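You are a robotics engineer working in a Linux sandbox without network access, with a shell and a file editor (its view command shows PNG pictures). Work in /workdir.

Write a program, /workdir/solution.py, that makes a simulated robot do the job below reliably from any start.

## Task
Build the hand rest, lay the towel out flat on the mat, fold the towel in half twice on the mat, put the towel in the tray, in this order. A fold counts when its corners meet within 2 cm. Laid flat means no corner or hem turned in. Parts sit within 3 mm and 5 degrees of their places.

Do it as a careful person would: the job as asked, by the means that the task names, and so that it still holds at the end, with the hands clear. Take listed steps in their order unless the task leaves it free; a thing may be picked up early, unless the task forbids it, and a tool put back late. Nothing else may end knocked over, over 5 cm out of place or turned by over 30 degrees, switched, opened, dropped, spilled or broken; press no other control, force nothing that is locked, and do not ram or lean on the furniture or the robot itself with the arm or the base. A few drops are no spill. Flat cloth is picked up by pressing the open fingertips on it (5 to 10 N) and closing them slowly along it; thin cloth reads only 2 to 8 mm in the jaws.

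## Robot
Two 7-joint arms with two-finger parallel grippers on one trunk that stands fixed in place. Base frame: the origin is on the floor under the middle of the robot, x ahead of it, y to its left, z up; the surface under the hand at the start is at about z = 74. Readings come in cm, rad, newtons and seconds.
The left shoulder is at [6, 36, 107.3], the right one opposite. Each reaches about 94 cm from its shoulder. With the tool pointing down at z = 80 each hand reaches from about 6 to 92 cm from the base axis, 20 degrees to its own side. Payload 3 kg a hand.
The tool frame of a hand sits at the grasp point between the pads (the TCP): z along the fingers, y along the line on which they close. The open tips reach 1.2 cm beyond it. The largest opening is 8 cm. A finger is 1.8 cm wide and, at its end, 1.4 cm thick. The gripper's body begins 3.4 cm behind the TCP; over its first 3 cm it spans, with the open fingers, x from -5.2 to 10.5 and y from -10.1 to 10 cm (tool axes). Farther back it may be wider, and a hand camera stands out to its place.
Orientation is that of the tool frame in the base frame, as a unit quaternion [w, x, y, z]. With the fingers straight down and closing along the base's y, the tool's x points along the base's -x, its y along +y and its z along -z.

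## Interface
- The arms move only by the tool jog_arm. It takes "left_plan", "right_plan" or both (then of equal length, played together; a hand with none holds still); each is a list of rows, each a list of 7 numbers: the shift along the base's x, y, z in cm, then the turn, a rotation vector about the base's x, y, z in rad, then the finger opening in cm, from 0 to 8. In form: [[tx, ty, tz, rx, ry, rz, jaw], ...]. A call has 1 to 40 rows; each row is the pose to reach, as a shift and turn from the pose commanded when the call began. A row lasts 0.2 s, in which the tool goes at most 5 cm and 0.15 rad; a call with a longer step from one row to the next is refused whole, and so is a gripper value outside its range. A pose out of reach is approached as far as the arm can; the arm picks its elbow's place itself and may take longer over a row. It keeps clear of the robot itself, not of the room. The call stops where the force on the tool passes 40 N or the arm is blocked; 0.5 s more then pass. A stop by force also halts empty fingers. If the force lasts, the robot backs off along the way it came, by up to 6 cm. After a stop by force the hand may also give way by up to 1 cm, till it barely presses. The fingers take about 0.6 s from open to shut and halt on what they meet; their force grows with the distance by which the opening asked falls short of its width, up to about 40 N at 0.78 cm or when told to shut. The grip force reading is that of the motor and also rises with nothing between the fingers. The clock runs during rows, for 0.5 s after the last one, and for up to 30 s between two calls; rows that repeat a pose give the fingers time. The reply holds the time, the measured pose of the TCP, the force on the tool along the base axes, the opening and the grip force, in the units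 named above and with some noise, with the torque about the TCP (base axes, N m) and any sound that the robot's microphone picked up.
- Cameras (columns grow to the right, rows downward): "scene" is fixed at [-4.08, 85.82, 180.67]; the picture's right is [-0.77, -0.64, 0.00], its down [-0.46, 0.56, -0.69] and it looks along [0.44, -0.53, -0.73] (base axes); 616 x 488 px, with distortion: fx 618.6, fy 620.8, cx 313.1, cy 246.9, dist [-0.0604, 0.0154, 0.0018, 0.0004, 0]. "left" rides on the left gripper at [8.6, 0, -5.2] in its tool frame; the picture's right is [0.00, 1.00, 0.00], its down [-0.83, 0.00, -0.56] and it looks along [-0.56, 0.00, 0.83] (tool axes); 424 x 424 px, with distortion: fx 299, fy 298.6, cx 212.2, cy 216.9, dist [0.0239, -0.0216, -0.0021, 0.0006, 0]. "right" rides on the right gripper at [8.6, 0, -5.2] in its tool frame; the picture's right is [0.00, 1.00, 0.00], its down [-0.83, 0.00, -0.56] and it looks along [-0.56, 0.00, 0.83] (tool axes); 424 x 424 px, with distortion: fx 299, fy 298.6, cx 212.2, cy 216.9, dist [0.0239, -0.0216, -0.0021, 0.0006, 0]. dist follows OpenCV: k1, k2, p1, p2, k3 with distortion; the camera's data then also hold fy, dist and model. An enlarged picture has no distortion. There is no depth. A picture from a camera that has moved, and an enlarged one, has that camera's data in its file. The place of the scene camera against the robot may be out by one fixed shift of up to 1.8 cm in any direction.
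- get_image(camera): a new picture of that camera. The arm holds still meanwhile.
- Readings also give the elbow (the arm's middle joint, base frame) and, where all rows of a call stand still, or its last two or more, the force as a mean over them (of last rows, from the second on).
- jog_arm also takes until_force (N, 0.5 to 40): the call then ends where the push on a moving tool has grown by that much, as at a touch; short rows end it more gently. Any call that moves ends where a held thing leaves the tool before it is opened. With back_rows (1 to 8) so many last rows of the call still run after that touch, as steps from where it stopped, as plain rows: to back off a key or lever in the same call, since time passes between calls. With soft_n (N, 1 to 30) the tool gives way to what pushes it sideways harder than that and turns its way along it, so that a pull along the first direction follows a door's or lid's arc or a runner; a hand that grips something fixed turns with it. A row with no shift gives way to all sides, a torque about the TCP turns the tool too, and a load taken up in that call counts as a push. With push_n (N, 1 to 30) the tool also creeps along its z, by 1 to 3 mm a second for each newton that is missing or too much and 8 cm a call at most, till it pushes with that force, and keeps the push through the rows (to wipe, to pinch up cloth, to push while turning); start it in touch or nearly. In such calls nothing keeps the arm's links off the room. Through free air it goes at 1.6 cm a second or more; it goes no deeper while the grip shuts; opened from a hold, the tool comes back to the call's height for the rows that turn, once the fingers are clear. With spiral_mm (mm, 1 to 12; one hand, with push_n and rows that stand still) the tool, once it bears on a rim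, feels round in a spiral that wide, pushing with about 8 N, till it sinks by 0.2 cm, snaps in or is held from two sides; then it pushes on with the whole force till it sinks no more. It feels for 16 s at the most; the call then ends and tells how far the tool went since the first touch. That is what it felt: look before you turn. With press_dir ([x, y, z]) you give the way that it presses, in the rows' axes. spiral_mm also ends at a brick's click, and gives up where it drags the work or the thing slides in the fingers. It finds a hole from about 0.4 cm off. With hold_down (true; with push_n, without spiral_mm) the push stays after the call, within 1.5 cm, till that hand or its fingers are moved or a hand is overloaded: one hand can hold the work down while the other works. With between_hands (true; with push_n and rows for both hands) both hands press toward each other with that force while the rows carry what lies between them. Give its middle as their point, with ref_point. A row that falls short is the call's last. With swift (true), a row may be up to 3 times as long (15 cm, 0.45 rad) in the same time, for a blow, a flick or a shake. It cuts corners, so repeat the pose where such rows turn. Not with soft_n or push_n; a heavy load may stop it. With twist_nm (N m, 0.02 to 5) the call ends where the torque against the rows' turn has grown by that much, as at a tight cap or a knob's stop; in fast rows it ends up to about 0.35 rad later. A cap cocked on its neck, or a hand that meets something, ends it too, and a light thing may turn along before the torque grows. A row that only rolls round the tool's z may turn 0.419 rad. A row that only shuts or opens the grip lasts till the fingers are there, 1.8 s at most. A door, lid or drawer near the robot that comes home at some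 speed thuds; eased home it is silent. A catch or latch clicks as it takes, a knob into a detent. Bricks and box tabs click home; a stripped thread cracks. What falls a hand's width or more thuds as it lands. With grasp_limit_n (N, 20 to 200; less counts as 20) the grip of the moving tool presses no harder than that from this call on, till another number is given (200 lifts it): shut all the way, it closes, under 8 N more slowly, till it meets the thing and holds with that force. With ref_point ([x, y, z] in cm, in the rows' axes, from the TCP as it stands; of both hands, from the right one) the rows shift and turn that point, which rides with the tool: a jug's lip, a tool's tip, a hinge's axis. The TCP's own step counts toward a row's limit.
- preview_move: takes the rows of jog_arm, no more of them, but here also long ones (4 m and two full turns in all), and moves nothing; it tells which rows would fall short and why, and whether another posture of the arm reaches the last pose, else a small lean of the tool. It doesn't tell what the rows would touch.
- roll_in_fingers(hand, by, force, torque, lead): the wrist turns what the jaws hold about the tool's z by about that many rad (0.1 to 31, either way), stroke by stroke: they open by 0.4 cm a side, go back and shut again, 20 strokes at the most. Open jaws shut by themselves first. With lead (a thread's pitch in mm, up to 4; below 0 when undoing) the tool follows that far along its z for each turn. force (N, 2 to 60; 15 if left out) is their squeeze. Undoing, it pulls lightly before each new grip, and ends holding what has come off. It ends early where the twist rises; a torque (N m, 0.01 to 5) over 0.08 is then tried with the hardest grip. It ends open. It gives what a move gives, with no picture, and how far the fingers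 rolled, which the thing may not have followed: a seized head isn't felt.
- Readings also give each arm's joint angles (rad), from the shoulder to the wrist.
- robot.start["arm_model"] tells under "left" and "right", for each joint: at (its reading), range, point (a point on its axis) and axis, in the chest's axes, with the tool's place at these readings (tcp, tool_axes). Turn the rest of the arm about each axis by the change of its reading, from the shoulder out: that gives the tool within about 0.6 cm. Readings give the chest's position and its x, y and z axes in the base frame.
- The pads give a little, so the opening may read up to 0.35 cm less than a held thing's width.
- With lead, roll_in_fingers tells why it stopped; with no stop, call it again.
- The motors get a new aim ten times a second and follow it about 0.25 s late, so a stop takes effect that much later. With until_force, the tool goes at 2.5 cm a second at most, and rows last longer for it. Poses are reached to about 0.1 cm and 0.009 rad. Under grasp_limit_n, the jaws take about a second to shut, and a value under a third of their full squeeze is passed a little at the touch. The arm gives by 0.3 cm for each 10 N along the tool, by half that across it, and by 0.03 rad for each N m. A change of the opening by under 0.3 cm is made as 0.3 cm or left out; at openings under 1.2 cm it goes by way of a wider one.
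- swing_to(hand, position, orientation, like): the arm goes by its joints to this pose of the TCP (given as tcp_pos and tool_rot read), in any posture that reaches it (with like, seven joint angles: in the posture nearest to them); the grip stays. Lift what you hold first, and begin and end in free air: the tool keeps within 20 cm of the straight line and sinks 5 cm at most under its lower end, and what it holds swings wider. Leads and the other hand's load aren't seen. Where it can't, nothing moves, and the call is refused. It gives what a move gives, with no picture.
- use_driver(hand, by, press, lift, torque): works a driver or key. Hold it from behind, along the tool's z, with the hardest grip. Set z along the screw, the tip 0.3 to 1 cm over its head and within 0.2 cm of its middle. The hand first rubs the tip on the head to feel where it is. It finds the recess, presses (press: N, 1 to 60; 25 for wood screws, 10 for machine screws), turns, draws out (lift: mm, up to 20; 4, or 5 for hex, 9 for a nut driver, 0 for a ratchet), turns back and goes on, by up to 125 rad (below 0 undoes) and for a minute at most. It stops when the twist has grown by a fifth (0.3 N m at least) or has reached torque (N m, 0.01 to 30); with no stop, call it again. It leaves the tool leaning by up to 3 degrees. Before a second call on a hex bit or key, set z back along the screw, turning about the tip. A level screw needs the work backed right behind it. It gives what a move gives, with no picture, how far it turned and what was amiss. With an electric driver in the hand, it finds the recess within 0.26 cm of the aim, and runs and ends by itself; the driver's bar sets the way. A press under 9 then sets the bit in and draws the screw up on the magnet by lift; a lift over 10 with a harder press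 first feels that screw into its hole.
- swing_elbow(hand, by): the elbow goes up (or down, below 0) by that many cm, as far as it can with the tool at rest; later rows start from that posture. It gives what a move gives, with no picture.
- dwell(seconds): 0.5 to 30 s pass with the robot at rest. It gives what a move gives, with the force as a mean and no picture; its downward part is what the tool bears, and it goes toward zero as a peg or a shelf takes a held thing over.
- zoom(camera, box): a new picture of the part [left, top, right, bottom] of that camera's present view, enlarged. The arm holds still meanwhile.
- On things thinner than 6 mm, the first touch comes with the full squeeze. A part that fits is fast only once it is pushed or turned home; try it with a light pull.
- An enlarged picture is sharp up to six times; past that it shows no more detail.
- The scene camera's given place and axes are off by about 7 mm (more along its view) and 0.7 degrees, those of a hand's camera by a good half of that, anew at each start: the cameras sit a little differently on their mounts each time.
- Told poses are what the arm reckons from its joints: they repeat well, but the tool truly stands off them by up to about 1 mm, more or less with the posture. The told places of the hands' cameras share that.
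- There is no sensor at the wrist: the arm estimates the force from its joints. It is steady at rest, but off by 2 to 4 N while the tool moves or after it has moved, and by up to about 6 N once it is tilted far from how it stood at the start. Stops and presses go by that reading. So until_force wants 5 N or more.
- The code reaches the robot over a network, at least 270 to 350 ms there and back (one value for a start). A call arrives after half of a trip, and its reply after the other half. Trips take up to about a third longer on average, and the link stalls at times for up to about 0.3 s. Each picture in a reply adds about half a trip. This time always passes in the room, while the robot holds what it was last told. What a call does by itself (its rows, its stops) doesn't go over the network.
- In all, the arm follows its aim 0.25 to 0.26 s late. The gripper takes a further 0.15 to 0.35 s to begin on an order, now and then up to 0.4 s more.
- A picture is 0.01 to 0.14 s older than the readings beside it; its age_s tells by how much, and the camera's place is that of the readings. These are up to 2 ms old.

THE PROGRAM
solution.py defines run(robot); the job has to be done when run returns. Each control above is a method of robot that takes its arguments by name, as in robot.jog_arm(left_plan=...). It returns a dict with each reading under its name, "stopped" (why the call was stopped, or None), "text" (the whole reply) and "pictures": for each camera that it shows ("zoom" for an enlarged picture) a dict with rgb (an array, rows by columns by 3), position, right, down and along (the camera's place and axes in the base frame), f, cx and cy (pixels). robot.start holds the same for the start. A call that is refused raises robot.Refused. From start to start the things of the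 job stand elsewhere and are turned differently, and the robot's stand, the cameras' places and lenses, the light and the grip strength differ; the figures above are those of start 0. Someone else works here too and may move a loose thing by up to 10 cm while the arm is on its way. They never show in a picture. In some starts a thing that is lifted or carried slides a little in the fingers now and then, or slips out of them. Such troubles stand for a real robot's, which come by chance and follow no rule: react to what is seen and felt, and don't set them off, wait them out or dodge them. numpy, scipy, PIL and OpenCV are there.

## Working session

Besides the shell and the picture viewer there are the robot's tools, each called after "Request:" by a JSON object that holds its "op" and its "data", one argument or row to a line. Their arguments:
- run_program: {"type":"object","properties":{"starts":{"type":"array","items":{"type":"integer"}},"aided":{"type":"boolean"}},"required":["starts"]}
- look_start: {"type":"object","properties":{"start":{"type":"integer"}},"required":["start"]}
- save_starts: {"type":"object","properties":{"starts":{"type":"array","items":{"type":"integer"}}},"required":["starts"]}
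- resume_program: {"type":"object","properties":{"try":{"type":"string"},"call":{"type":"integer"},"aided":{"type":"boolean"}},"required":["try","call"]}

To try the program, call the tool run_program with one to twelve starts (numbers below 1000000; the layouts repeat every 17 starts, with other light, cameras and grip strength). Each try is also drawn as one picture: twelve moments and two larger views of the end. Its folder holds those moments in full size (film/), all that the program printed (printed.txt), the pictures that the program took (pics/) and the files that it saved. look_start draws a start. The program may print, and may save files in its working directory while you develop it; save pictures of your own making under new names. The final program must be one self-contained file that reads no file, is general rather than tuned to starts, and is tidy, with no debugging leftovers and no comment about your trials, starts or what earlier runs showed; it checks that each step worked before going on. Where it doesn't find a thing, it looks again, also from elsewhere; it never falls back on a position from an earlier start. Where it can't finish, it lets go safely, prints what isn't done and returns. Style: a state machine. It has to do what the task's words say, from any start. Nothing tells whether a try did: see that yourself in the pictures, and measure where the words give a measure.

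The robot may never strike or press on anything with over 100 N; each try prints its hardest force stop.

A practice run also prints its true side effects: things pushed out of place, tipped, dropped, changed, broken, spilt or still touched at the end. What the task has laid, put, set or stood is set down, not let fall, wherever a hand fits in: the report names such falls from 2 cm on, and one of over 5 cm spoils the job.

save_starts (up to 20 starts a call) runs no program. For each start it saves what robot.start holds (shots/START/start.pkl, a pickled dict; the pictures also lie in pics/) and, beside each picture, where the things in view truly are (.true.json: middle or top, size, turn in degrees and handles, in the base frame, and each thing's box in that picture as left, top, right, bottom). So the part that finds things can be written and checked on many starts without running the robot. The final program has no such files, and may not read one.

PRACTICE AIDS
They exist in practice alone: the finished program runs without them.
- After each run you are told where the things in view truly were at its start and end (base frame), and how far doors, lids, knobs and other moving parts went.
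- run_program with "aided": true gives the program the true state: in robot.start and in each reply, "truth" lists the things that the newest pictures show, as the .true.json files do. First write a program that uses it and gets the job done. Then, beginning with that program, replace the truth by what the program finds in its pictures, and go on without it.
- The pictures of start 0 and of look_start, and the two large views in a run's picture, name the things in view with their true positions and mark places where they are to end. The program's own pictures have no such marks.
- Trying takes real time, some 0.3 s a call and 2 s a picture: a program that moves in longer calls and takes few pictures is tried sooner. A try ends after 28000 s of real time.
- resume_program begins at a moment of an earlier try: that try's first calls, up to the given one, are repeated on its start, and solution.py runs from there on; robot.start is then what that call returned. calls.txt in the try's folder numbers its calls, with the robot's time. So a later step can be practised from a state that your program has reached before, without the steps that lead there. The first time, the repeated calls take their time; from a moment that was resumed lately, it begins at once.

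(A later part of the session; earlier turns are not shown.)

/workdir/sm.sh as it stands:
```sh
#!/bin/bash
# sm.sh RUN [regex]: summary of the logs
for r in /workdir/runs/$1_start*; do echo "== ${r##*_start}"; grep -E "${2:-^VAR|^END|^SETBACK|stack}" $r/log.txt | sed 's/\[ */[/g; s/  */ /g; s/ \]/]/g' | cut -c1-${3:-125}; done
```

Request:
{"op": "run_program", "data": {
  "starts": [0,1,2,3,4,5,6,7,8,9,13,14],
  "aided": true
}}

```text
start 0: the program ran to its end; ended at 805 s after 361 calls; force stops 0; side effects: none; picture: runs/044_start0/film.png
truly, at the start (base frame, cm): hand rest foot middle [67.7, 39.2, 75.4], turned 112.0 degrees; hand rest leg middle [37.1, 35.9, 77.1], turned -129.0 degrees; hand rest leg middle [49.1, 50.5, 77.1], turned -24.0 degrees; hand rest cradle middle [46.1, 36.1, 75.3], turned 99.0 degrees; hand rest cushion middle [55.4, 37.7, 75.5], turned -90.0 degrees; towel middle [73.8, -25.1, 76.2], its own corners [[65.0, -31.0, 74.7], [72.4, -21.8, 74.3], [71.6, -10.2, 75.7], [85.7, -30.1, 74.8]], 34% lying open; mat top [53.5, 7.4, 74.2], turned 90.0 degrees; tray top [45.8, -25.0, 74.4], turned -93.0 degrees; tray middle [45.8, -25.0, 75.1], turned -93.0 degrees
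truly, at the end (base frame, cm): hand rest foot middle [62.3, 45.5, 75.4], turned 18.0 degrees; hand rest cradle middle [62.3, 45.5, 81.7], turned 19.0 degrees; hand rest cushion middle [62.3, 45.5, 83.7], turned -161.0 degrees; towel middle [45.4, -25.5, 75.6], its own corners [[38.6, -18.8, 76.6], [38.9, -18.3, 74.7], [38.8, -18.1, 75.3], [38.5, -17.9, 75.8]], 25% lying open; mat top [53.5, 7.4, 74.2], turned 90.0 degrees; tray top [45.8, -25.0, 74.4], turned -93.0 degrees
truly, parts that move: light switch rocker turns from -7 (shut) to 7 (open) degrees: 7 at the start, 7 to 7 on the way, 7 at the end

start 1: the program ran to its end; ended at 1048 s after 460 calls; force stops 0; side effects: none; picture: runs/044_start1/film.png
truly, at the start (base frame, cm): hand rest foot middle [64.4, 28.5, 75.4], turned -90.0 degrees; hand rest leg middle [37.5, 34.6, 77.1], turned 75.0 degrees; hand rest leg middle [37.3, 18.7, 77.1], turned -68.0 degrees; hand rest cradle middle [47.0, 28.7, 75.3], turned -93.0 degrees; hand rest cushion middle [55.8, 29.7, 75.5], turned -85.0 degrees; towel middle [77.6, -28.7, 76.1], its own corners [[70.6, -37.5, 76.2], [75.8, -26.9, 74.2], [70.7, -23.8, 74.8], [82.7, -33.2, 77.6]], 27% lying open; mat top [53.5, -2.6, 74.2], turned 90.0 degrees; tray top [46.6, -34.2, 74.4], turned -91.0 degrees; tray middle [46.6, -34.2, 75.1], turned -91.0 degrees; hand rest leaflet middle [85.3, 11.0, 87.3], turned -76.0 degrees
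truly, at the end (base frame, cm): hand rest foot middle [62.2, 35.2, 75.4], turned -162.0 degrees; hand rest cradle middle [62.1, 35.2, 81.7], turned -161.0 degrees; hand rest cushion middle [62.0, 35.2, 83.7], turned -161.0 degrees; towel middle [46.4, -34.5, 75.7], its own corners [[39.2, -27.6, 74.7], [39.7, -27.1, 75.6], [39.1, -27.6, 75.9], [39.5, -28.2, 77.2]], 25% lying open; mat top [53.5, -2.6, 74.2], turned 90.0 degrees; tray top [46.6, -34.2, 74.4], turned -91.0 degrees; tray middle [46.6, -34.2, 75.1], turned -91.0 degrees
truly, parts that move: light switch rocker turns from -7 (shut) to 7 (open) degrees: 7 at the start, 7 to 7 on the way, 7 at the end

start 2: the program ran to its end; ended at 1233 s after 519 calls; force stops 1, the hardest at 40 N; side effects: none; picture: runs/044_start2/film.png
truly, at the start (base frame, cm): hand rest foot middle [59.9, 25.1, 75.4], turned -85.0 degrees; hand rest leg middle [29.7, 30.1, 77.1], turned -113.0 degrees; hand rest leg middle [32.2, 13.2, 77.1], turned -89.0 degrees; hand rest cradle middle [39.5, 26.4, 75.3], turned 110.0 degrees; hand rest cushion middle [51.1, 25.9, 75.5], turned -90.0 degrees; towel middle [69.6, -41.5, 76.1], its own corners [[63.6, -51.1, 77.2], [67.3, -39.6, 74.3], [63.7, -37.3, 74.5], [76.0, -46.3, 77.4]], 27% lying open; mat top [48.5, -7.6, 74.2], turned 90.0 degrees; tray top [41.7, -38.3, 74.4], turned -96.0 degrees; tray middle [41.7, -38.3, 75.1], turned -96.0 degrees; hand rest leaflet middle [79.3, 1.2, 87.3], turned -86.0 degrees
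truly, at the end (base frame, cm): hand rest foot middle [57.7, 30.6, 75.4], turned -161.0 degrees; hand rest leg middle [64.2, 32.8, 78.5], turned 172.0 degrees; hand rest leg middle [51.3, 28.4, 78.5], turned -163.0 degrees; hand rest cradle middle [57.8, 30.6, 81.7], turned 19.0 degrees; hand rest cushion middle [57.8, 30.5, 83.7], turned -161.0 degrees; towel middle [41.3, -38.7, 75.7], its own corners [[34.8, -31.1, 75.3], [34.2, -31.4, 75.8], [34.2, -32.0, 76.5], [35.0, -31.4, 74.8]], 26% lying open; mat top [48.5, -7.6, 74.2], turned 90.0 degrees; tray top [41.7, -38.3, 74.4], turned -96.0 degrees; tray middle [41.7, -38.3, 75.1], turned -96.0 degrees

start 3: the program ran to its end; ended at 809 s after 370 calls; force stops 0; side effects: none; picture: runs/044_start3/film.png
truly, at the start (base frame, cm): hand rest foot middle [66.9, 39.7, 75.4], turned 82.0 degrees; hand rest leg middle [38.3, 39.9, 77.1], turned -93.0 degrees; hand rest leg middle [36.8, 35.5, 77.1], turned -175.0 degrees; hand rest cradle middle [45.3, 37.9, 75.3], turned -96.0 degrees; hand rest cushion middle [56.2, 36.3, 75.5], turned -92.0 degrees; towel middle [66.9, -26.7, 76.4], its own corners [[60.0, -35.3, 74.3], [61.4, -26.7, 75.2], [66.8, -13.1, 74.9], [80.4, -32.9, 74.3]], 36% lying open; mat top [53.5, 7.4, 74.2], turned 90.0 degrees; tray top [50.4, -22.8, 74.4], turned -89.0 degrees; tray middle [50.4, -22.8, 75.1], turned -89.0 degrees
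truly, at the end (base frame, cm): hand rest foot middle [62.5, 45.3, 75.4], turned 19.0 degrees; hand rest leg middle [69.0, 47.5, 78.5], turned 178.0 degrees; hand rest leg middle [56.1, 43.1, 78.5], turned 123.0 degrees; hand rest cradle middle [62.6, 45.3, 81.7], turned -161.0 degrees; hand rest cushion middle [62.7, 45.3, 83.7], turned -161.0 degrees; towel middle [50.5, -23.1, 75.6], its own corners [[44.0, -15.5, 75.8], [43.8, -16.9, 77.3], [43.6, -15.6, 74.7], [44.3, -15.3, 75.3]], 25% lying open; mat top [53.5, 7.4, 74.2], turned 90.0 degrees; tray top [50.4, -22.8, 74.4], turned -89.0 degrees
truly, parts that move: light switch rocker turns from -7 (shut) to 7 (open) degrees: 7 at the start, 7 to 7 on the way, 7 at the end

start 4: the program ran to its end; ended at 1121 s after 498 calls; force stops 0; side effects: none; picture: runs/044_start4/film.png
truly, at the start (base frame, cm): hand rest foot middle [71.9, 32.4, 75.5], turned 71.0 degrees; hand rest leg middle [38.8, 27.4, 77.1], turned -44.0 degrees; hand rest leg middle [36.8, 38.9, 77.1], turned 43.0 degrees; hand rest cradle middle [46.2, 37.3, 75.3], turned -87.0 degrees; hand rest cushion middle [57.7, 40.3, 75.5], turned -70.0 degrees; towel middle [68.0, -17.7, 76.0], its own corners [[58.9, -26.4, 75.1], [66.2, -15.4, 74.3], [60.0, -7.9, 74.7], [83.4, -20.2, 74.3]], 35% lying open; mat top [53.5, 7.4, 74.2], turned 90.0 degrees; tray top [45.4, -25.1, 74.4], turned -88.0 degrees; tray middle [45.4, -25.1, 75.1], turned -88.0 degrees
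truly, at the end (base frame, cm): hand rest foot middle [62.9, 45.1, 75.4], turned 14.0 degrees; hand rest leg middle [56.3, 43.4, 78.5], turned 101.0 degrees; hand rest leg middle [69.5, 46.7, 78.5], turned -17.0 degrees; hand rest cradle middle [63.0, 45.1, 81.7], turned -165.0 degrees; hand rest cushion middle [63.0, 45.1, 83.7], turned -165.0 degrees; towel middle [45.4, -25.7, 75.6], its own corners [[38.6, -18.8, 75.2], [38.0, -18.7, 75.6], [38.0, -19.6, 76.8], [38.2, -19.0, 74.7]], 27% lying open; mat top [53.5, 7.4, 74.2], turned 90.0 degrees; tray top [45.4, -25.1, 74.4], turned -88.0 degrees
truly, parts that move: light switch rocker turns from -7 (shut) to 7 (open) degrees: 7 at the start, 7 to 7 on the way, 7 at the end

start 5: the program ran to its end; ended at 1777 s after 743 calls; force stops 2, the hardest at 44 N; side effects: none; picture: runs/044_start5/film.png
truly, at the start (base frame, cm): hand rest foot middle [64.3, 38.1, 75.4], turned 89.0 degrees; hand rest leg middle [40.8, 46.3, 77.1], turned -41.0 degrees; hand rest leg middle [34.9, 48.2, 77.1], turned 3.0 degrees; hand rest cradle middle [44.0, 31.7, 75.4], turned 111.0 degrees; hand rest cushion middle [55.1, 40.6, 75.5], turned -87.0 degrees; towel middle [74.0, -23.3, 75.8], its own corners [[65.6, -32.3, 77.4], [71.8, -21.5, 74.2], [67.5, -9.2, 74.6], [88.3, -25.0, 74.6]], 40% lying open; mat top [53.5, 7.4, 74.2], turned 90.0 degrees; tray top [49.7, -24.4, 74.4], turned -94.0 degrees; tray middle [49.7, -24.4, 75.1], turned -94.0 degrees; hand rest leaflet middle [85.7, 17.6, 87.3], turned -87.0 degrees
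truly, at the end (base frame, cm): hand rest foot middle [62.6, 45.4, 75.4], turned 18.0 degrees; hand rest leg middle [56.1, 43.2, 78.5], turned -109.0 degrees; hand rest leg middle [69.0, 47.5, 78.5], turned -65.0 degrees; hand rest cradle middle [62.6, 45.3, 81.7], turned 18.0 degrees; hand rest cushion middle [62.6, 45.4, 83.7], turned -162.0 degrees; towel middle [49.3, -24.9, 75.7], its own corners [[42.2, -18.3, 76.8], [42.7, -17.9, 74.7], [42.9, -17.5, 75.2], [42.2, -17.7, 75.6]], 26% lying open; mat top [53.5, 7.4, 74.2], turned 90.0 degrees; tray top [49.7, -24.4, 74.4], turned -94.0 degrees
truly, parts that move: light switch rocker turns from -7 (shut) to 7 (open) degrees: 7 at the start, 7 to 7 on the way, 7 at the end; door lever turns from 0 (shut) to 40 (open) degrees: -0 at the start, -0 to -0 on the way, -0 at the end

start 6: the program ran to its end; ended at 1068 s after 444 calls; force stops 2, the hardest at 40 N; side effects: none; picture: runs/044_start6/film.png
truly, at the start (base frame, cm): hand rest foot middle [61.9, 20.2, 75.4], turned -89.0 degrees; hand rest leg middle [37.6, 24.8, 77.1], turned 108.0 degrees; hand rest leg middle [40.6, 30.2, 77.1], turned 66.0 degrees; hand rest cradle middle [38.3, 9.4, 75.4], turned -86.0 degrees; hand rest cushion middle [52.6, 17.2, 75.5], turned 82.0 degrees; towel middle [72.7, -38.1, 76.0], its own corners [[64.7, -46.0, 75.2], [69.9, -35.7, 74.3], [66.3, -35.2, 74.6], [85.2, -36.6, 74.3]], 29% lying open; mat top [48.5, -12.6, 74.2], turned 90.0 degrees; tray top [47.4, -43.9, 74.4], turned -94.0 degrees; tray middle [47.4, -43.9, 75.1], turned -94.0 degrees; hand rest leaflet middle [82.2, 5.9, 87.3], turned -75.0 degrees
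truly, at the end (base frame, cm): hand rest foot middle [57.3, 25.4, 75.4], turned -161.0 degrees; hand rest leg middle [63.8, 27.6, 78.5], turned 37.0 degrees; hand rest leg middle [50.9, 23.2, 78.5], turned -17.0 degrees; hand rest cradle middle [57.3, 25.4, 81.7], turned -161.0 degrees; hand rest cushion middle [57.3, 25.5, 83.7], turned 20.0 degrees; towel middle [47.1, -42.7, 75.6], its own corners [[41.2, -34.7, 75.2], [40.7, -34.7, 75.7], [40.7, -35.6, 76.4], [41.0, -35.0, 74.7]], 26% lying open; mat top [48.5, -12.6, 74.2], turned 90.0 degrees; tray top [47.3, -42.8, 74.4], turned -96.0 degrees; tray middle [47.3, -42.8, 75.1], turned -96.0 degrees
truly, parts that move: light switch rocker turns from -7 (shut) to 7 (open) degrees: 7 at the start, 7 to 7 on the way, 7 at the end

start 7: the program ran to its end; ended at 1103 s after 481 calls; force stops 0; side effects: none; picture: runs/044_start7/film.png
truly, at the start (base frame, cm): hand rest foot middle [65.0, 22.9, 75.4], turned -90.0 degrees; hand rest leg middle [38.2, 21.7, 77.1], turned 93.0 degrees; hand rest leg middle [72.5, 13.0, 77.1], turned 106.0 degrees; hand rest cradle middle [47.2, 25.0, 75.3], turned -104.0 degrees; hand rest cushion middle [56.4, 23.0, 75.5], turned 89.0 degrees; towel middle [71.0, -41.3, 76.0], its own corners [[62.2, -46.8, 74.3], [69.3, -38.7, 74.2], [68.0, -26.6, 74.4], [84.1, -46.4, 74.5]], 37% lying open; mat top [53.5, -7.6, 74.2], turned 90.0 degrees; tray top [45.7, -39.0, 74.4], turned -92.0 degrees; tray middle [45.7, -39.0, 75.1], turned -92.0 degrees; hand rest leaflet middle [89.7, 11.0, 87.3], turned -86.0 degrees
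truly, at the end (base frame, cm): hand rest foot middle [62.2, 30.4, 75.4], turned -161.0 degrees; hand rest leg middle [55.8, 28.2, 78.5], turned 13.0 degrees; hand rest cradle middle [62.2, 30.4, 81.7], turned -161.0 degrees; hand rest cushion middle [62.1, 30.4, 83.7], turned 19.0 degrees; towel middle [45.4, -39.3, 75.6], its own corners [[38.3, -32.0, 74.9], [38.5, -31.4, 75.8], [38.4, -32.4, 76.3], [38.8, -33.2, 77.2]], 27% lying open; mat top [53.5, -7.6, 74.2], turned 90.0 degrees; tray top [45.7, -39.0, 74.4], turned -92.0 degrees; tray middle [45.7, -39.0, 75.1], turned -92.0 degrees
truly, parts that move: light switch rocker turns from -7 (shut) to 7 (open) degrees: 7 at the start, 7 to 7 on the way, 7 at the end

start 8: the program ran to its end; ended at 791 s after 350 calls; force stops 0; side effects: none; picture: runs/044_start8/film.png
truly, at the start (base frame, cm): hand rest foot middle [62.8, 21.6, 75.4], turned -95.0 degrees; hand rest leg middle [33.7, 13.6, 77.1], turned 62.0 degrees; hand rest leg middle [32.9, 29.4, 77.1], turned 78.0 degrees; hand rest cradle middle [40.6, 22.9, 75.3], turned -94.0 degrees; hand rest cushion middle [50.4, 21.3, 75.5], turned -99.0 degrees; towel middle [63.9, -34.4, 75.8], its own corners [[55.4, -47.8, 74.3], [61.5, -32.7, 74.2], [56.8, -19.7, 74.5], [77.2, -37.4, 74.3]], 45% lying open; mat top [48.5, -7.6, 74.2], turned 90.0 degrees; tray top [43.0, -40.1, 74.4], turned -92.0 degrees; tray middle [43.0, -40.1, 75.1], turned -92.0 degrees; hand rest leaflet middle [82.1, 5.1, 87.3], turned -96.0 degrees
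truly, at the end (base frame, cm): hand rest foot middle [57.4, 30.5, 75.4], turned -162.0 degrees; hand rest cradle middle [57.3, 30.4, 81.7], turned -162.0 degrees; hand rest cushion middle [57.2, 30.5, 83.7], turned -162.0 degrees; towel middle [42.9, -40.2, 75.7], its own corners [[36.4, -32.9, 74.7], [36.2, -32.8, 75.4], [36.0, -32.7, 76.0], [35.9, -33.7, 76.8]], 26% lying open; mat top [48.5, -7.6, 74.2], turned 90.0 degrees; tray top [43.0, -40.1, 74.4], turned -92.0 degrees; tray middle [43.0, -40.1, 75.1], turned -92.0 degrees

start 9: the program ran to its end; ended at 915 s after 385 calls; force stops 0; side effects: none; picture: runs/044_start9/film.png
truly, at the start (base frame, cm): hand rest foot middle [67.3, 24.1, 75.4], turned -95.0 degrees; hand rest leg middle [43.4, 28.9, 77.1], turned -60.0 degrees; hand rest leg middle [34.6, 22.6, 77.1], turned 171.0 degrees; hand rest cradle middle [39.1, 13.0, 75.4], turned 165.0 degrees; hand rest cushion middle [50.5, 27.3, 75.5], turned 85.0 degrees; towel middle [67.0, -33.9, 76.1], its own corners [[57.1, -39.8, 74.8], [66.2, -31.5, 74.2], [61.2, -27.8, 76.2], [79.7, -39.6, 74.8]], 32% lying open; mat top [48.5, -7.6, 74.2], turned 90.0 degrees; tray middle [41.7, -38.0, 75.1], turned -90.0 degrees; hand rest leaflet middle [84.3, 12.9, 87.3], turned -86.0 degrees
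truly, at the end (base frame, cm): hand rest foot middle [57.8, 30.1, 75.4], turned -162.0 degrees; hand rest leg middle [64.2, 32.1, 78.5], turned -114.0 degrees; hand rest leg middle [51.3, 28.1, 78.5], turned 119.0 degrees; hand rest cradle middle [57.8, 30.2, 81.7], turned 17.0 degrees; hand rest cushion middle [57.8, 30.3, 83.7], turned 17.0 degrees; towel middle [42.1, -38.4, 75.6], its own corners [[35.5, -30.7, 74.8], [36.0, -30.4, 75.3], [36.0, -30.4, 75.9], [35.8, -32.1, 77.5]], 25% lying open; mat top [48.5, -7.6, 74.2], turned 90.0 degrees; tray top [41.7, -38.0, 74.4], turned -90.0 degrees; tray middle [41.7, -38.0, 75.1], turned -90.0 degrees
truly, parts that move: light switch rocker turns from -7 (shut) to 7 (open) degrees: 7 at the start, 7 to 7 on the way, 7 at the end

start 13: the program ran to its end; ended at 1165 s after 492 calls; force stops 0; side effects: none; picture: runs/044_start13/film.png
truly, at the start (base frame, cm): hand rest foot middle [68.5, 30.2, 75.5], turned -115.0 degrees; hand rest leg middle [38.6, 44.0, 77.1], turned -77.0 degrees; hand rest leg middle [34.6, 35.2, 77.1], turned 10.0 degrees; hand rest cradle middle [46.1, 36.9, 75.3], turned -87.0 degrees; hand rest cushion middle [55.8, 39.5, 75.5], turned -95.0 degrees; towel middle [73.1, -22.7, 76.2], its own corners [[66.7, -32.9, 74.4], [71.8, -22.6, 74.3], [66.2, -18.0, 76.2], [84.4, -28.2, 74.3]], 30% lying open; mat top [53.5, 7.4, 74.2], turned 90.0 degrees; tray top [48.6, -23.9, 74.4], turned -82.0 degrees; tray middle [48.6, -23.9, 75.1], turned -82.0 degrees
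truly, at the end (base frame, cm): hand rest foot middle [62.4, 45.0, 75.4], turned -165.0 degrees; hand rest leg middle [69.0, 46.7, 78.5], turned -131.0 degrees; hand rest cradle middle [62.4, 45.0, 81.7], turned -165.0 degrees; hand rest cushion middle [62.3, 45.0, 83.7], turned -165.0 degrees; towel middle [48.6, -23.9, 75.7], its own corners [[40.8, -18.2, 75.2], [40.5, -18.4, 74.7], [40.3, -18.9, 77.0], [40.4, -18.0, 75.6]], 26% lying open; mat top [53.5, 7.4, 74.2], turned 90.0 degrees; tray top [48.6, -23.9, 74.4], turned -82.0 degrees
truly, parts that move: light switch rocker turns from -7 (shut) to 7 (open) degrees: 7 at the start, 7 to 7 on the way, 7 at the end; door lever turns from 0 (shut) to 40 (open) degrees: -0 at the start, -0 to -0 on the way, -0 at the end

start 14: the program ran to its end; ended at 858 s after 374 calls; force stops 0; side effects: none; picture: runs/044_start14/film.png
truly, at the start (base frame, cm): hand rest foot middle [65.0, 38.8, 75.4], turned -96.0 degrees; hand rest leg middle [36.7, 30.8, 77.1], turned -120.0 degrees; hand rest leg middle [38.2, 41.3, 77.1], turned 100.0 degrees; hand rest cradle middle [45.7, 38.9, 75.3], turned -91.0 degrees; hand rest cushion middle [54.7, 38.4, 75.5], turned -83.0 degrees; towel middle [73.6, -16.5, 76.3], its own corners [[68.1, -25.5, 74.3], [74.7, -14.6, 74.3], [67.5, -2.7, 76.5], [87.3, -14.3, 74.3]], 35% lying open; mat top [53.5, 7.4, 74.2], turned 90.0 degrees; tray top [50.5, -24.0, 74.4], turned -90.0 degrees; tray middle [50.5, -24.0, 75.1], turned -90.0 degrees
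truly, at the end (base frame, cm): hand rest foot middle [62.1, 45.4, 75.4], turned -162.0 degrees; hand rest leg middle [55.6, 43.2, 78.5], turned 177.0 degrees; hand rest leg middle [68.5, 47.5, 78.5], turned 36.0 degrees; hand rest cradle middle [62.0, 45.4, 81.7], turned -161.0 degrees; hand rest cushion middle [61.9, 45.3, 83.7], turned -161.0 degrees; towel middle [50.4, -24.1, 75.8], its own corners [[46.1, -17.2, 75.8], [43.5, -18.1, 78.8], [43.4, -17.3, 74.9], [43.7, -16.9, 76.0]], 26% lying open; mat top [53.5, 7.4, 74.2], turned 90.0 degrees; tray top [50.5, -24.0, 74.4], turned -90.0 degrees
truly, parts that move: light switch rocker turns from -7 (shut) to 7 (open) degrees: 7 at the start, 7 to 7 on the way, 7 at the end
```

```bash
cd /workdir && ls src exp && wc -l src/*.py && ./sm.sh 044 | cut -c1-220
```

```text
exp:
d1.py
e1.py
e10.py
e11.py
e12.py
e2.py
e3.py
e4.py
e5.py
e6.py
e7.py
e8.py
e9.py
f2.py
f3.py
g0.py
g1.py
h0.py
h1.py
h2.py
h3.py
h4.py
h5.py
harness.py
p1.py
p2.py
rig0.py
t_all.py
t_rest.py
t_survey.py

src:
a_base.py
b_rig.py
c_things.py
c_towel.py
d_rest.py
e_towel.py
  176 src/a_base.py
  199 src/b_rig.py
  251 src/c_things.py
  165 src/c_towel.py
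  375 src/d_rest.py
  527 src/e_towel.py
 1693 total
== 0
VAR {'firm': 35}
END None 194 405 
 306 stack once l 0 (-0.1 -0.2) max 0.2 seen 0.5 way (0.3 -0.2) err (0.1 -0.1)
 309 stack once r 0 (-1.2 0.2) max 1.2 seen 1.3 way (0.8 0.5) err (-0.1 0.1)
 316 stack once r 1 (-0.8 0.6) max 1.0 seen 1.3 way (0.4 0.0) err (-0.0 0.3)
 331 stack twice l 0 (-0.1 -0.2) (-0.5 0.0) (0.2 0.8) max 1.1 seen 0.9 way (-0.4 -0.7) err (-0.0 -0.1)
 338 stack twice l 1 (-0.1 -0.2) (-0.5 -0.1) (-0.2 0.4) max 0.6 seen 0.6 way (0.2 -0.3) err (-0.2 -0.1)
 359 stack stowed l 0 (-0.1 -0.2) (-0.4 -0.4) (-0.3 0.5) max 0.9 seen 0.8 way (0.0 0.0) err (-0.0 -0.1)
END None 359 801 be lo li tr re li tr re lt tp lo lo fo co ft ct st cs
== 1
VAR {'firm': 100}
END None 194 396 
SETBACK 283 the towel has slipped out
SETBACK 301 stopped in row 16 (right hand): the held thing left the tool; the commanded pose is now the measured one
 398 stack once l 0 (1.5 -1.4) max 2.1 seen 2.1 way (-0.5 0.8) err (-0.3 0.0)
 405 stack once l 1 (0.9 -0.8) max 1.2 seen 1.1 way (-0.0 0.0) err (-0.2 0.2)
 408 stack once r 0 (-1.6 1.4) max 2.1 seen 2.4 way (1.0 -0.5) err (-0.0 0.2)
 415 stack once r 1 (-0.9 0.8) max 1.2 seen 1.5 way (0.2 0.2) err (-0.0 0.1)
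 430 stack twice l 0 (0.8 -0.7) (0.1 0.1) (0.9 0.4) max 1.1 seen 1.1 way (-0.6 -0.4) err (-0.0 -0.1)
 437 stack twice l 1 (0.8 -0.7) (0.0 0.0) (0.5 0.3) max 1.1 seen 1.1 way (-0.1 0.0) err (-0.1 -0.4)
 458 stack stowed l 0 (0.5 -0.5) (-0.1 -0.0) (0.3 0.6) max 1.1 seen 0.9 way (0.0 0.0) err (-0.1 -0.3)
END None 458 1043 be lo li tr re lt tp lo lo tp lo re lo li tr re lo li tr re li tr re lt tp lo lo fo co ft ct st cs
== 13
VAR {'firm': 100}
SETBACK 122 the leg does not go into its place
END None 229 502 
 324 stack once l 0 (0.0 -0.3) max 0.3 seen 0.5 way (0.5 -0.1) err (0.0 -0.1)
 327 stack once r 0 (0.0 0.6) max 0.6 seen 1.0 way (0.1 -0.0) err (-0.1 -0.1)
 342 stack twice l 0 (-0.1 -0.3) (-0.6 0.6) (-0.5 1.3) max 1.6 seen 1.6 way (0.6 -1.3) err (0.1 -0.1)
 349 stack twice l 1 (0.1 -0.6) (-0.3 -0.2) (-0.2 0.4) max 1.0 seen 1.1 way (0.3 -0.3) err (-0.0 -0.1)
 368 stack stowed l 0 (0.1 -0.1) (-0.2 0.7) (-0.3 1.7) max 1.8 seen 1.8 way (0.0 0.0) err (0.2 -0.0)
 439 stack once l 0 (0.4 -0.6) max 0.7 seen 1.2 way (-0.0 0.2) err (0.1 -0.1)
 442 stack once r 0 (-0.4 1.4) max 1.5 seen 1.6 way (0.2 -0.5) err (-0.3 -0.1)
 449 stack once r 1 (-0.2 0.8) max 0.8 seen 1.0 way (-0.2 0.1) err (-0.2 -0.1)
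 464 stack twice l 0 (0.4 -0.6) (0.0 -0.6) (0.2 0.4) max 1.0 seen 1.2 way (-0.2 -0.6) err (0.1 0.1)
 471 stack twice l 1 (0.4 -0.7) (0.0 -0.8) (0.1 0.2) max 1.0 seen 1.0 way (-0.2 -0.2) err (0.1 0.0)
 490 stack stowed l 0 (0.3 -0.1) (-0.0 -0.4) (-0.3 0.5) max 0.9 seen 1.0 way (0.0 0.0) err (0.3 -0.0)
END None 490 1161 be lo li tr re lt tp lo lo fo co ft ct st cs un li tr re lt tp lo lo fo co ft ct st cs
== 14
VAR {'firm': 100}
END None 186 400 
 321 stack once l 0 (0.5 -0.4) max 0.6 seen 0.8 way (0.1 -0.3) err (0.0 0.0)
 324 stack once r 0 (-0.3 0.7) max 0.8 seen 1.2 way (0.5 -0.1) err (-0.2 0.2)
 331 stack once r 1 (-0.0 0.5) max 0.5 seen 0.8 way (0.2 0.1) err (-0.2 0.1)
 346 stack twice l 0 (0.4 -0.4) (3.6 0.0) (0.1 1.2) max 3.7 seen 1.3 way (0.0 -0.9) err (0.0 -0.5)
 353 stack twice l 1 (0.4 -0.4) (3.8 0.1) (0.2 0.5) max 3.8 seen 1.0 way (0.1 -0.5) err (-0.2 -0.2)
 372 stack stowed l 0 (0.3 -0.4) (2.7 -0.1) (0.1 0.8) max 2.8 seen 1.2 way (0.0 0.0) err (-0.0 -0.1)
END None 372 854 be lo li tr re lt tp lo lo tp lo lo tp lo lo fo co ft ct st cs
== 2
VAR {'firm': 35}
END None 189 392 
SETBACK 236 the pinch did not take the corner
SETBACK 248 the corner is not where it was
SETBACK 254 the corner is not where it was
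 471 stack once l 0 (-0.1 -0.4) max 0.4 seen 0.7 way (0.2 -0.3) err (0.1 0.3)
 474 stack once r 0 (-0.5 0.7) max 0.9 seen 1.2 way (0.2 -0.0) err (-0.0 -0.0)
 489 stack twice l 0 (-0.1 -0.4) (-0.6 -0.0) (-0.2 0.9) max 1.3 seen 1.2 way (0.0 -0.7) err (-0.1 -0.1)
 496 stack twice l 1 (-0.1 -0.5) (-0.6 -0.0) (-0.3 0.3) max 0.8 seen 1.0 way (0.1 -0.0) err (-0.1 -0.1)
 517 stack stowed l 0 (-0.2 -0.3) (-0.8 0.0) (-0.8 0.6) max 1.1 seen 1.0 way (0.0 0.0) err (0.0 -0.1)
END None 517 1229 be lo li tr re re lo li re lo li re lo li tr re li tr re lt tp tr re li tr re li tr re li tr re lt tp lo lo
== 3
VAR {'firm': 100}
END None 189 384 
SETBACK 214 stopped in row 18 (right hand): the held thing left the tool; the commanded pose is now the measured one
 321 stack once l 0 (0.5 -0.5) max 0.7 seen 0.9 way (-0.0 -0.1) err (0.1 0.2)
 324 stack once r 0 (0.1 1.0) max 1.0 seen 0.9 way (-0.1 -0.2) err (-0.0 -0.2)
 340 stack twice l 0 (0.3 -0.5) (0.1 -0.5) (-0.1 1.1) max 1.6 seen 1.3 way (0.0 -0.7) err (0.1 -0.3)
 347 stack twice l 1 (0.4 -0.9) (0.1 -0.9) (0.0 0.5) max 1.5 seen 1.2 way (0.0 -0.3) err (0.0 -0.2)
 368 stack stowed l 0 (0.7 -0.3) (0.4 -0.1) (0.3 1.3) max 1.7 seen 1.4 way (0.0 0.0) err (-0.1 -0.0)
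END None 368 804 be lo li tr re lo li tr re lt tp lo lo tp lo lo fo co ft ct st cs
== 4
VAR {'firm': 100}
SETBACK 55 the cushion has been moved
SETBACK 109 the leg does not go into its place
END None 298 635 
 444 stack once l 0 (1.2 -0.9) max 1.5 seen 1.9 way (-0.5 0.5) err (0.0 -0.1)
 451 stack once l 1 (0.6 -0.6) max 0.8 seen 1.2 way (-0.0 0.1) err (0.2 -0.0)
 454 stack once r 0 (-0.7 1.3) max 1.5 seen 1.6 way (0.2 -0.3) err (-0.0 -0.3)
 470 stack twice l 0 (0.7 -0.6) (0.0 0.1) (1.2 0.5) max 1.3 seen 1.4 way (-1.0 -0.5) err (0.1 -0.0)
 477 stack twice l 1 (0.6 -0.7) (-0.2 -0.1) (0.1 0.2) max 1.0 seen 1.5 way (0.3 -0.0) err (0.0 -0.3)
 496 stack stowed l 0 (0.4 -0.2) (-0.2 -0.3) (-0.2 0.6) max 1.0 seen 0.7 way (0.0 0.0) err (0.2 -0.2)
END None 496 1116 be lo li tr re lt tp lo lo tp lo lo tp lo lo fo co ft ct st cs
== 5
VAR {'firm': 100}
SETBACK 56 stopped in row 19 (left hand): the force on the tool passed its limit at 44 N (the readings are from after the sto
END None 215 457 
 323 stack once l 0 (0.8 -0.6) max 1.0 seen 1.1 way (-0.2 0.0) err (0.1 0.2)
 326 stack once r 0 (-0.8 0.9) max 1.2 seen 1.6 way (0.6 -0.2) err (0.3 0.1)
 333 stack once r 1 (-0.4 0.6) max 0.7 seen 1.0 way (0.4 0.1) err (-0.0 0.0)
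 349 stack twice l 0 (0.6 -0.6) (0.6 -0.3) (0.2 1.2) max 1.8 seen 1.5 way (0.2 -0.8) err (-0.1 -0.3)
 356 stack twice l 1 (0.7 -0.8) (0.6 -0.6) (0.3 0.8) max 1.6 seen 1.6 way (0.2 -0.5) err (-0.2 -0.2)
 363 stack twice l 2 (0.7 -0.8) (0.6 -0.6) (0.3 0.6) max 1.5 seen 1.4 way (0.1 -0.5) err (-0.1 -0.1)
 382 stack stowed l 0 (0.6 -0.5) (-0.1 0.0) (-0.6 1.2) max 2.1 seen 2.3 way (0.0 0.0) err (-0.1 -0.0)
 453 stack once l 0 (-0.0 -0.4) max 0.4 seen 0.7 way (0.3 0.1) err (-0.0 -0.0)
 456 stack once r 0 (-0.8 0.5) max 0.9 seen 1.1 way (0.2 0.1) err (0.1 -0.0)
 473 stack twice l 0 (-0.3 -0.4) (-0.6 0.5) (-0.4 2.8) max 3.2 seen 3.4 way (0.1 -2.8) err (0.0 0.2)
 480 stack twice l 1 (-0.1 -1.4) (-0.3 -1.0) (-0.1 0.5) max 1.9 seen 1.7 way (-0.0 -0.4) err (-0.0 0.0)
 558 stack once l 0 (0.5 -0.3) max 0.6 seen 1.1 way (-0.2 0.2) err (0.1 -0.2)
 561 stack once r 0 (-0.7 1.4) max 1.5 seen 1.8 way (0.4 -0.6) err (-0.1 -0.0)
 568 stack once r 1 (-0.4 0.8) max 0.9 seen 1.1 way (0.2 -0.1) err (-0.2 0.1)
 584 stack twice l 0 (0.5 -0.3) (-0.1 0.2) (0.4 0.8) max 1.1 seen 1.3 way (-0.4 -0.7) err (0.1 0.1)
 591 stack twice l 1 (0.4 -0.6) (-0.3 -0.1) (-0.1 0.2) max 0.9 seen 1.2 way (0.1 -0.2) err (0.1 0.1)
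 612 stack stowed l 0 (0.5 -0.1) (-0.3 0.7) (-0.2 1.5) max 1.8 seen 1.8 way (0.0 0.0) err (0.2 0.1)
 705 stack once l 0 (0.1 -0.3) max 0.3 seen 0.7 way (0.3 -0.1) err (0.2 0.2)
 708 stack once r 0 (-0.2 0.7) max 0.7 seen 1.0 way (-0.0 0.0) err (-0.1 -0.0)
 723 stack twice l 0 (0.3 -0.4) (-0.4 0.2) (-0.0 1.0) max 1.4 seen 1.2 way (0.2 -0.6) err (0.1 -0.2)
 730 stack twice l 1 (0.3 -0.4) (-0.4 0.2) (-0.0 0.6) max 1.0 seen 1.0 way (0.2 -0.2) err (0.0 -0.2)
END UNFINISHED 741 1773 be lo li tr re lt tp lo lo tp lo lo fo co ft ct st cs un li tr re lt tp lo lo fo co ft ct un li tr re
== 6
VAR {'firm': 35}
SETBACK 147 the cradle does not go into its place
END None 223 505 
 386 stack once l 0 (0.2 -0.5) max 0.5 seen 1.0 way (0.1 0.2) err (0.1 -0.2)
 389 stack once r 0 (-1.3 0.9) max 1.6 seen 1.9 way (0.6 0.2) err (0.0 -0.3)
 396 stack once r 1 (-0.9 1.1) max 1.4 seen 1.6 way (0.3 -0.1) err (-0.0 -0.1)
 413 stack twice l 0 (0.1 -0.6) (-0.2 -0.3) (0.8 0.2) max 1.1 seen 1.2 way (-0.9 -0.2) err (0.1 -0.0)
 420 stack twice l 1 (0.1 -0.6) (-0.3 -0.4) (-0.2 0.2) max 0.9 seen 0.6 way (0.2 -0.1) err (0.0 -0.1)
 441 stack stowed l 0 (0.2 -0.3) (-0.3 -0.3) (-0.2 0.6) max 1.0 seen 0.9 way (0.0 0.0) err (0.1 -0.1)
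END None 441 1061 be lo li tr re li tr re li tr re lt tp tr re lt tp lo lo fo co ft ct st cs
== 7
VAR {'firm': 100}
SETBACK 31 the cushion has been moved
END None 216 474 
SETBACK 370 the pinch did not take the corner
 426 stack once l 0 (0.5 -0.5) max 0.7 seen 1.0 way (-0.2 0.2) err (-0.0 -0.2)
 429 stack once r 0 (-1.3 0.9) max 1.6 seen 1.8 way (1.0 -0.2) err (0.1 -0.1)
 436 stack once r 1 (-0.6 0.7) max 0.9 seen 1.1 way (0.3 0.1) err (0.1 -0.1)
 451 stack twice l 0 (0.1 -0.6) (0.1 -0.0) (0.6 0.4) max 1.1 seen 0.8 way (-0.7 -0.3) err (-0.1 -0.2)
 458 stack twice l 1 (0.1 -0.6) (-0.0 -0.1) (0.1 0.3) max 0.9 seen 0.8 way (-0.2 -0.2) err (-0.0 -0.2)
 479 stack stowed l 0 (0.2 -0.6) (0.1 0.4) (0.5 1.2) max 1.8 seen 1.6 way (0.0 0.0) err (0.1 -0.1)
END None 479 1099 be lo li tr re lt tp lo lo li tr re lt tp lo lo tp re lo tp lo lo fo co ft ct st cs
== 8
VAR {'firm': 35}
END None 188 402 
 302 stack once l 0 (0.3 -0.4) max 0.5 seen 1.1 way (-0.0 0.1) err (-0.0 -0.1)
 305 stack once r 0 (-0.8 0.7) max 1.1 seen 1.2 way (0.3 -0.0) err (0.1 -0.3)
 320 stack twice l 0 (-0.2 -0.6) (-0.1 -0.7) (0.3 0.5) max 1.3 seen 1.0 way (-0.5 -0.3) err (-0.0 -0.1)
 327 stack twice l 1 (-0.2 -0.6) (-0.2 -0.8) (-0.2 0.4) max 1.2 seen 1.1 way (0.0 -0.3) err (-0.0 -0.0)
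 348 stack stowed l 0 (-0.2 -0.1) (-0.4 -0.2) (-0.5 0.8) max 1.0 seen 0.9 way (0.0 0.0) err (0.2 -0.0)
END None 348 787 be lo tp lo lo li tr re lt tp lo lo fo co ft ct st cs
== 9
VAR {'firm': 100}
SETBACK 174 the cushion does not go into its place
END None 224 524 
 331 stack once l 0 (0.6 -0.8) max 1.0 seen 1.2 way (-0.3 0.3) err (0.1 0.0)
 334 stack once r 0 (-1.1 0.8) max 1.4 seen 1.7 way (0.7 -0.0) err (-0.0 0.1)
 341 stack once r 1 (-0.5 0.8) max 0.9 seen 1.1 way (0.1 0.1) err (-0.1 -0.0)
 356 stack twice l 0 (0.2 -0.9) (0.2 -0.6) (0.4 0.8) max 1.7 seen 1.4 way (-0.2 -0.6) err (-0.1 -0.2)
 363 stack twice l 1 (0.3 -1.1) (0.2 -0.8) (0.3 0.4) max 1.5 seen 1.1 way (-0.2 -0.3) err (-0.1 -0.2)
 382 stack stowed l 0 (0.5 -0.3) (0.5 -0.3) (0.4 1.4) max 1.7 seen 1.4 way (0.0 0.0) err (-0.3 -0.2)
END None 382 908 be lo li tr re lt tp lo lo tp lo lo fo co ft ct st cs
```

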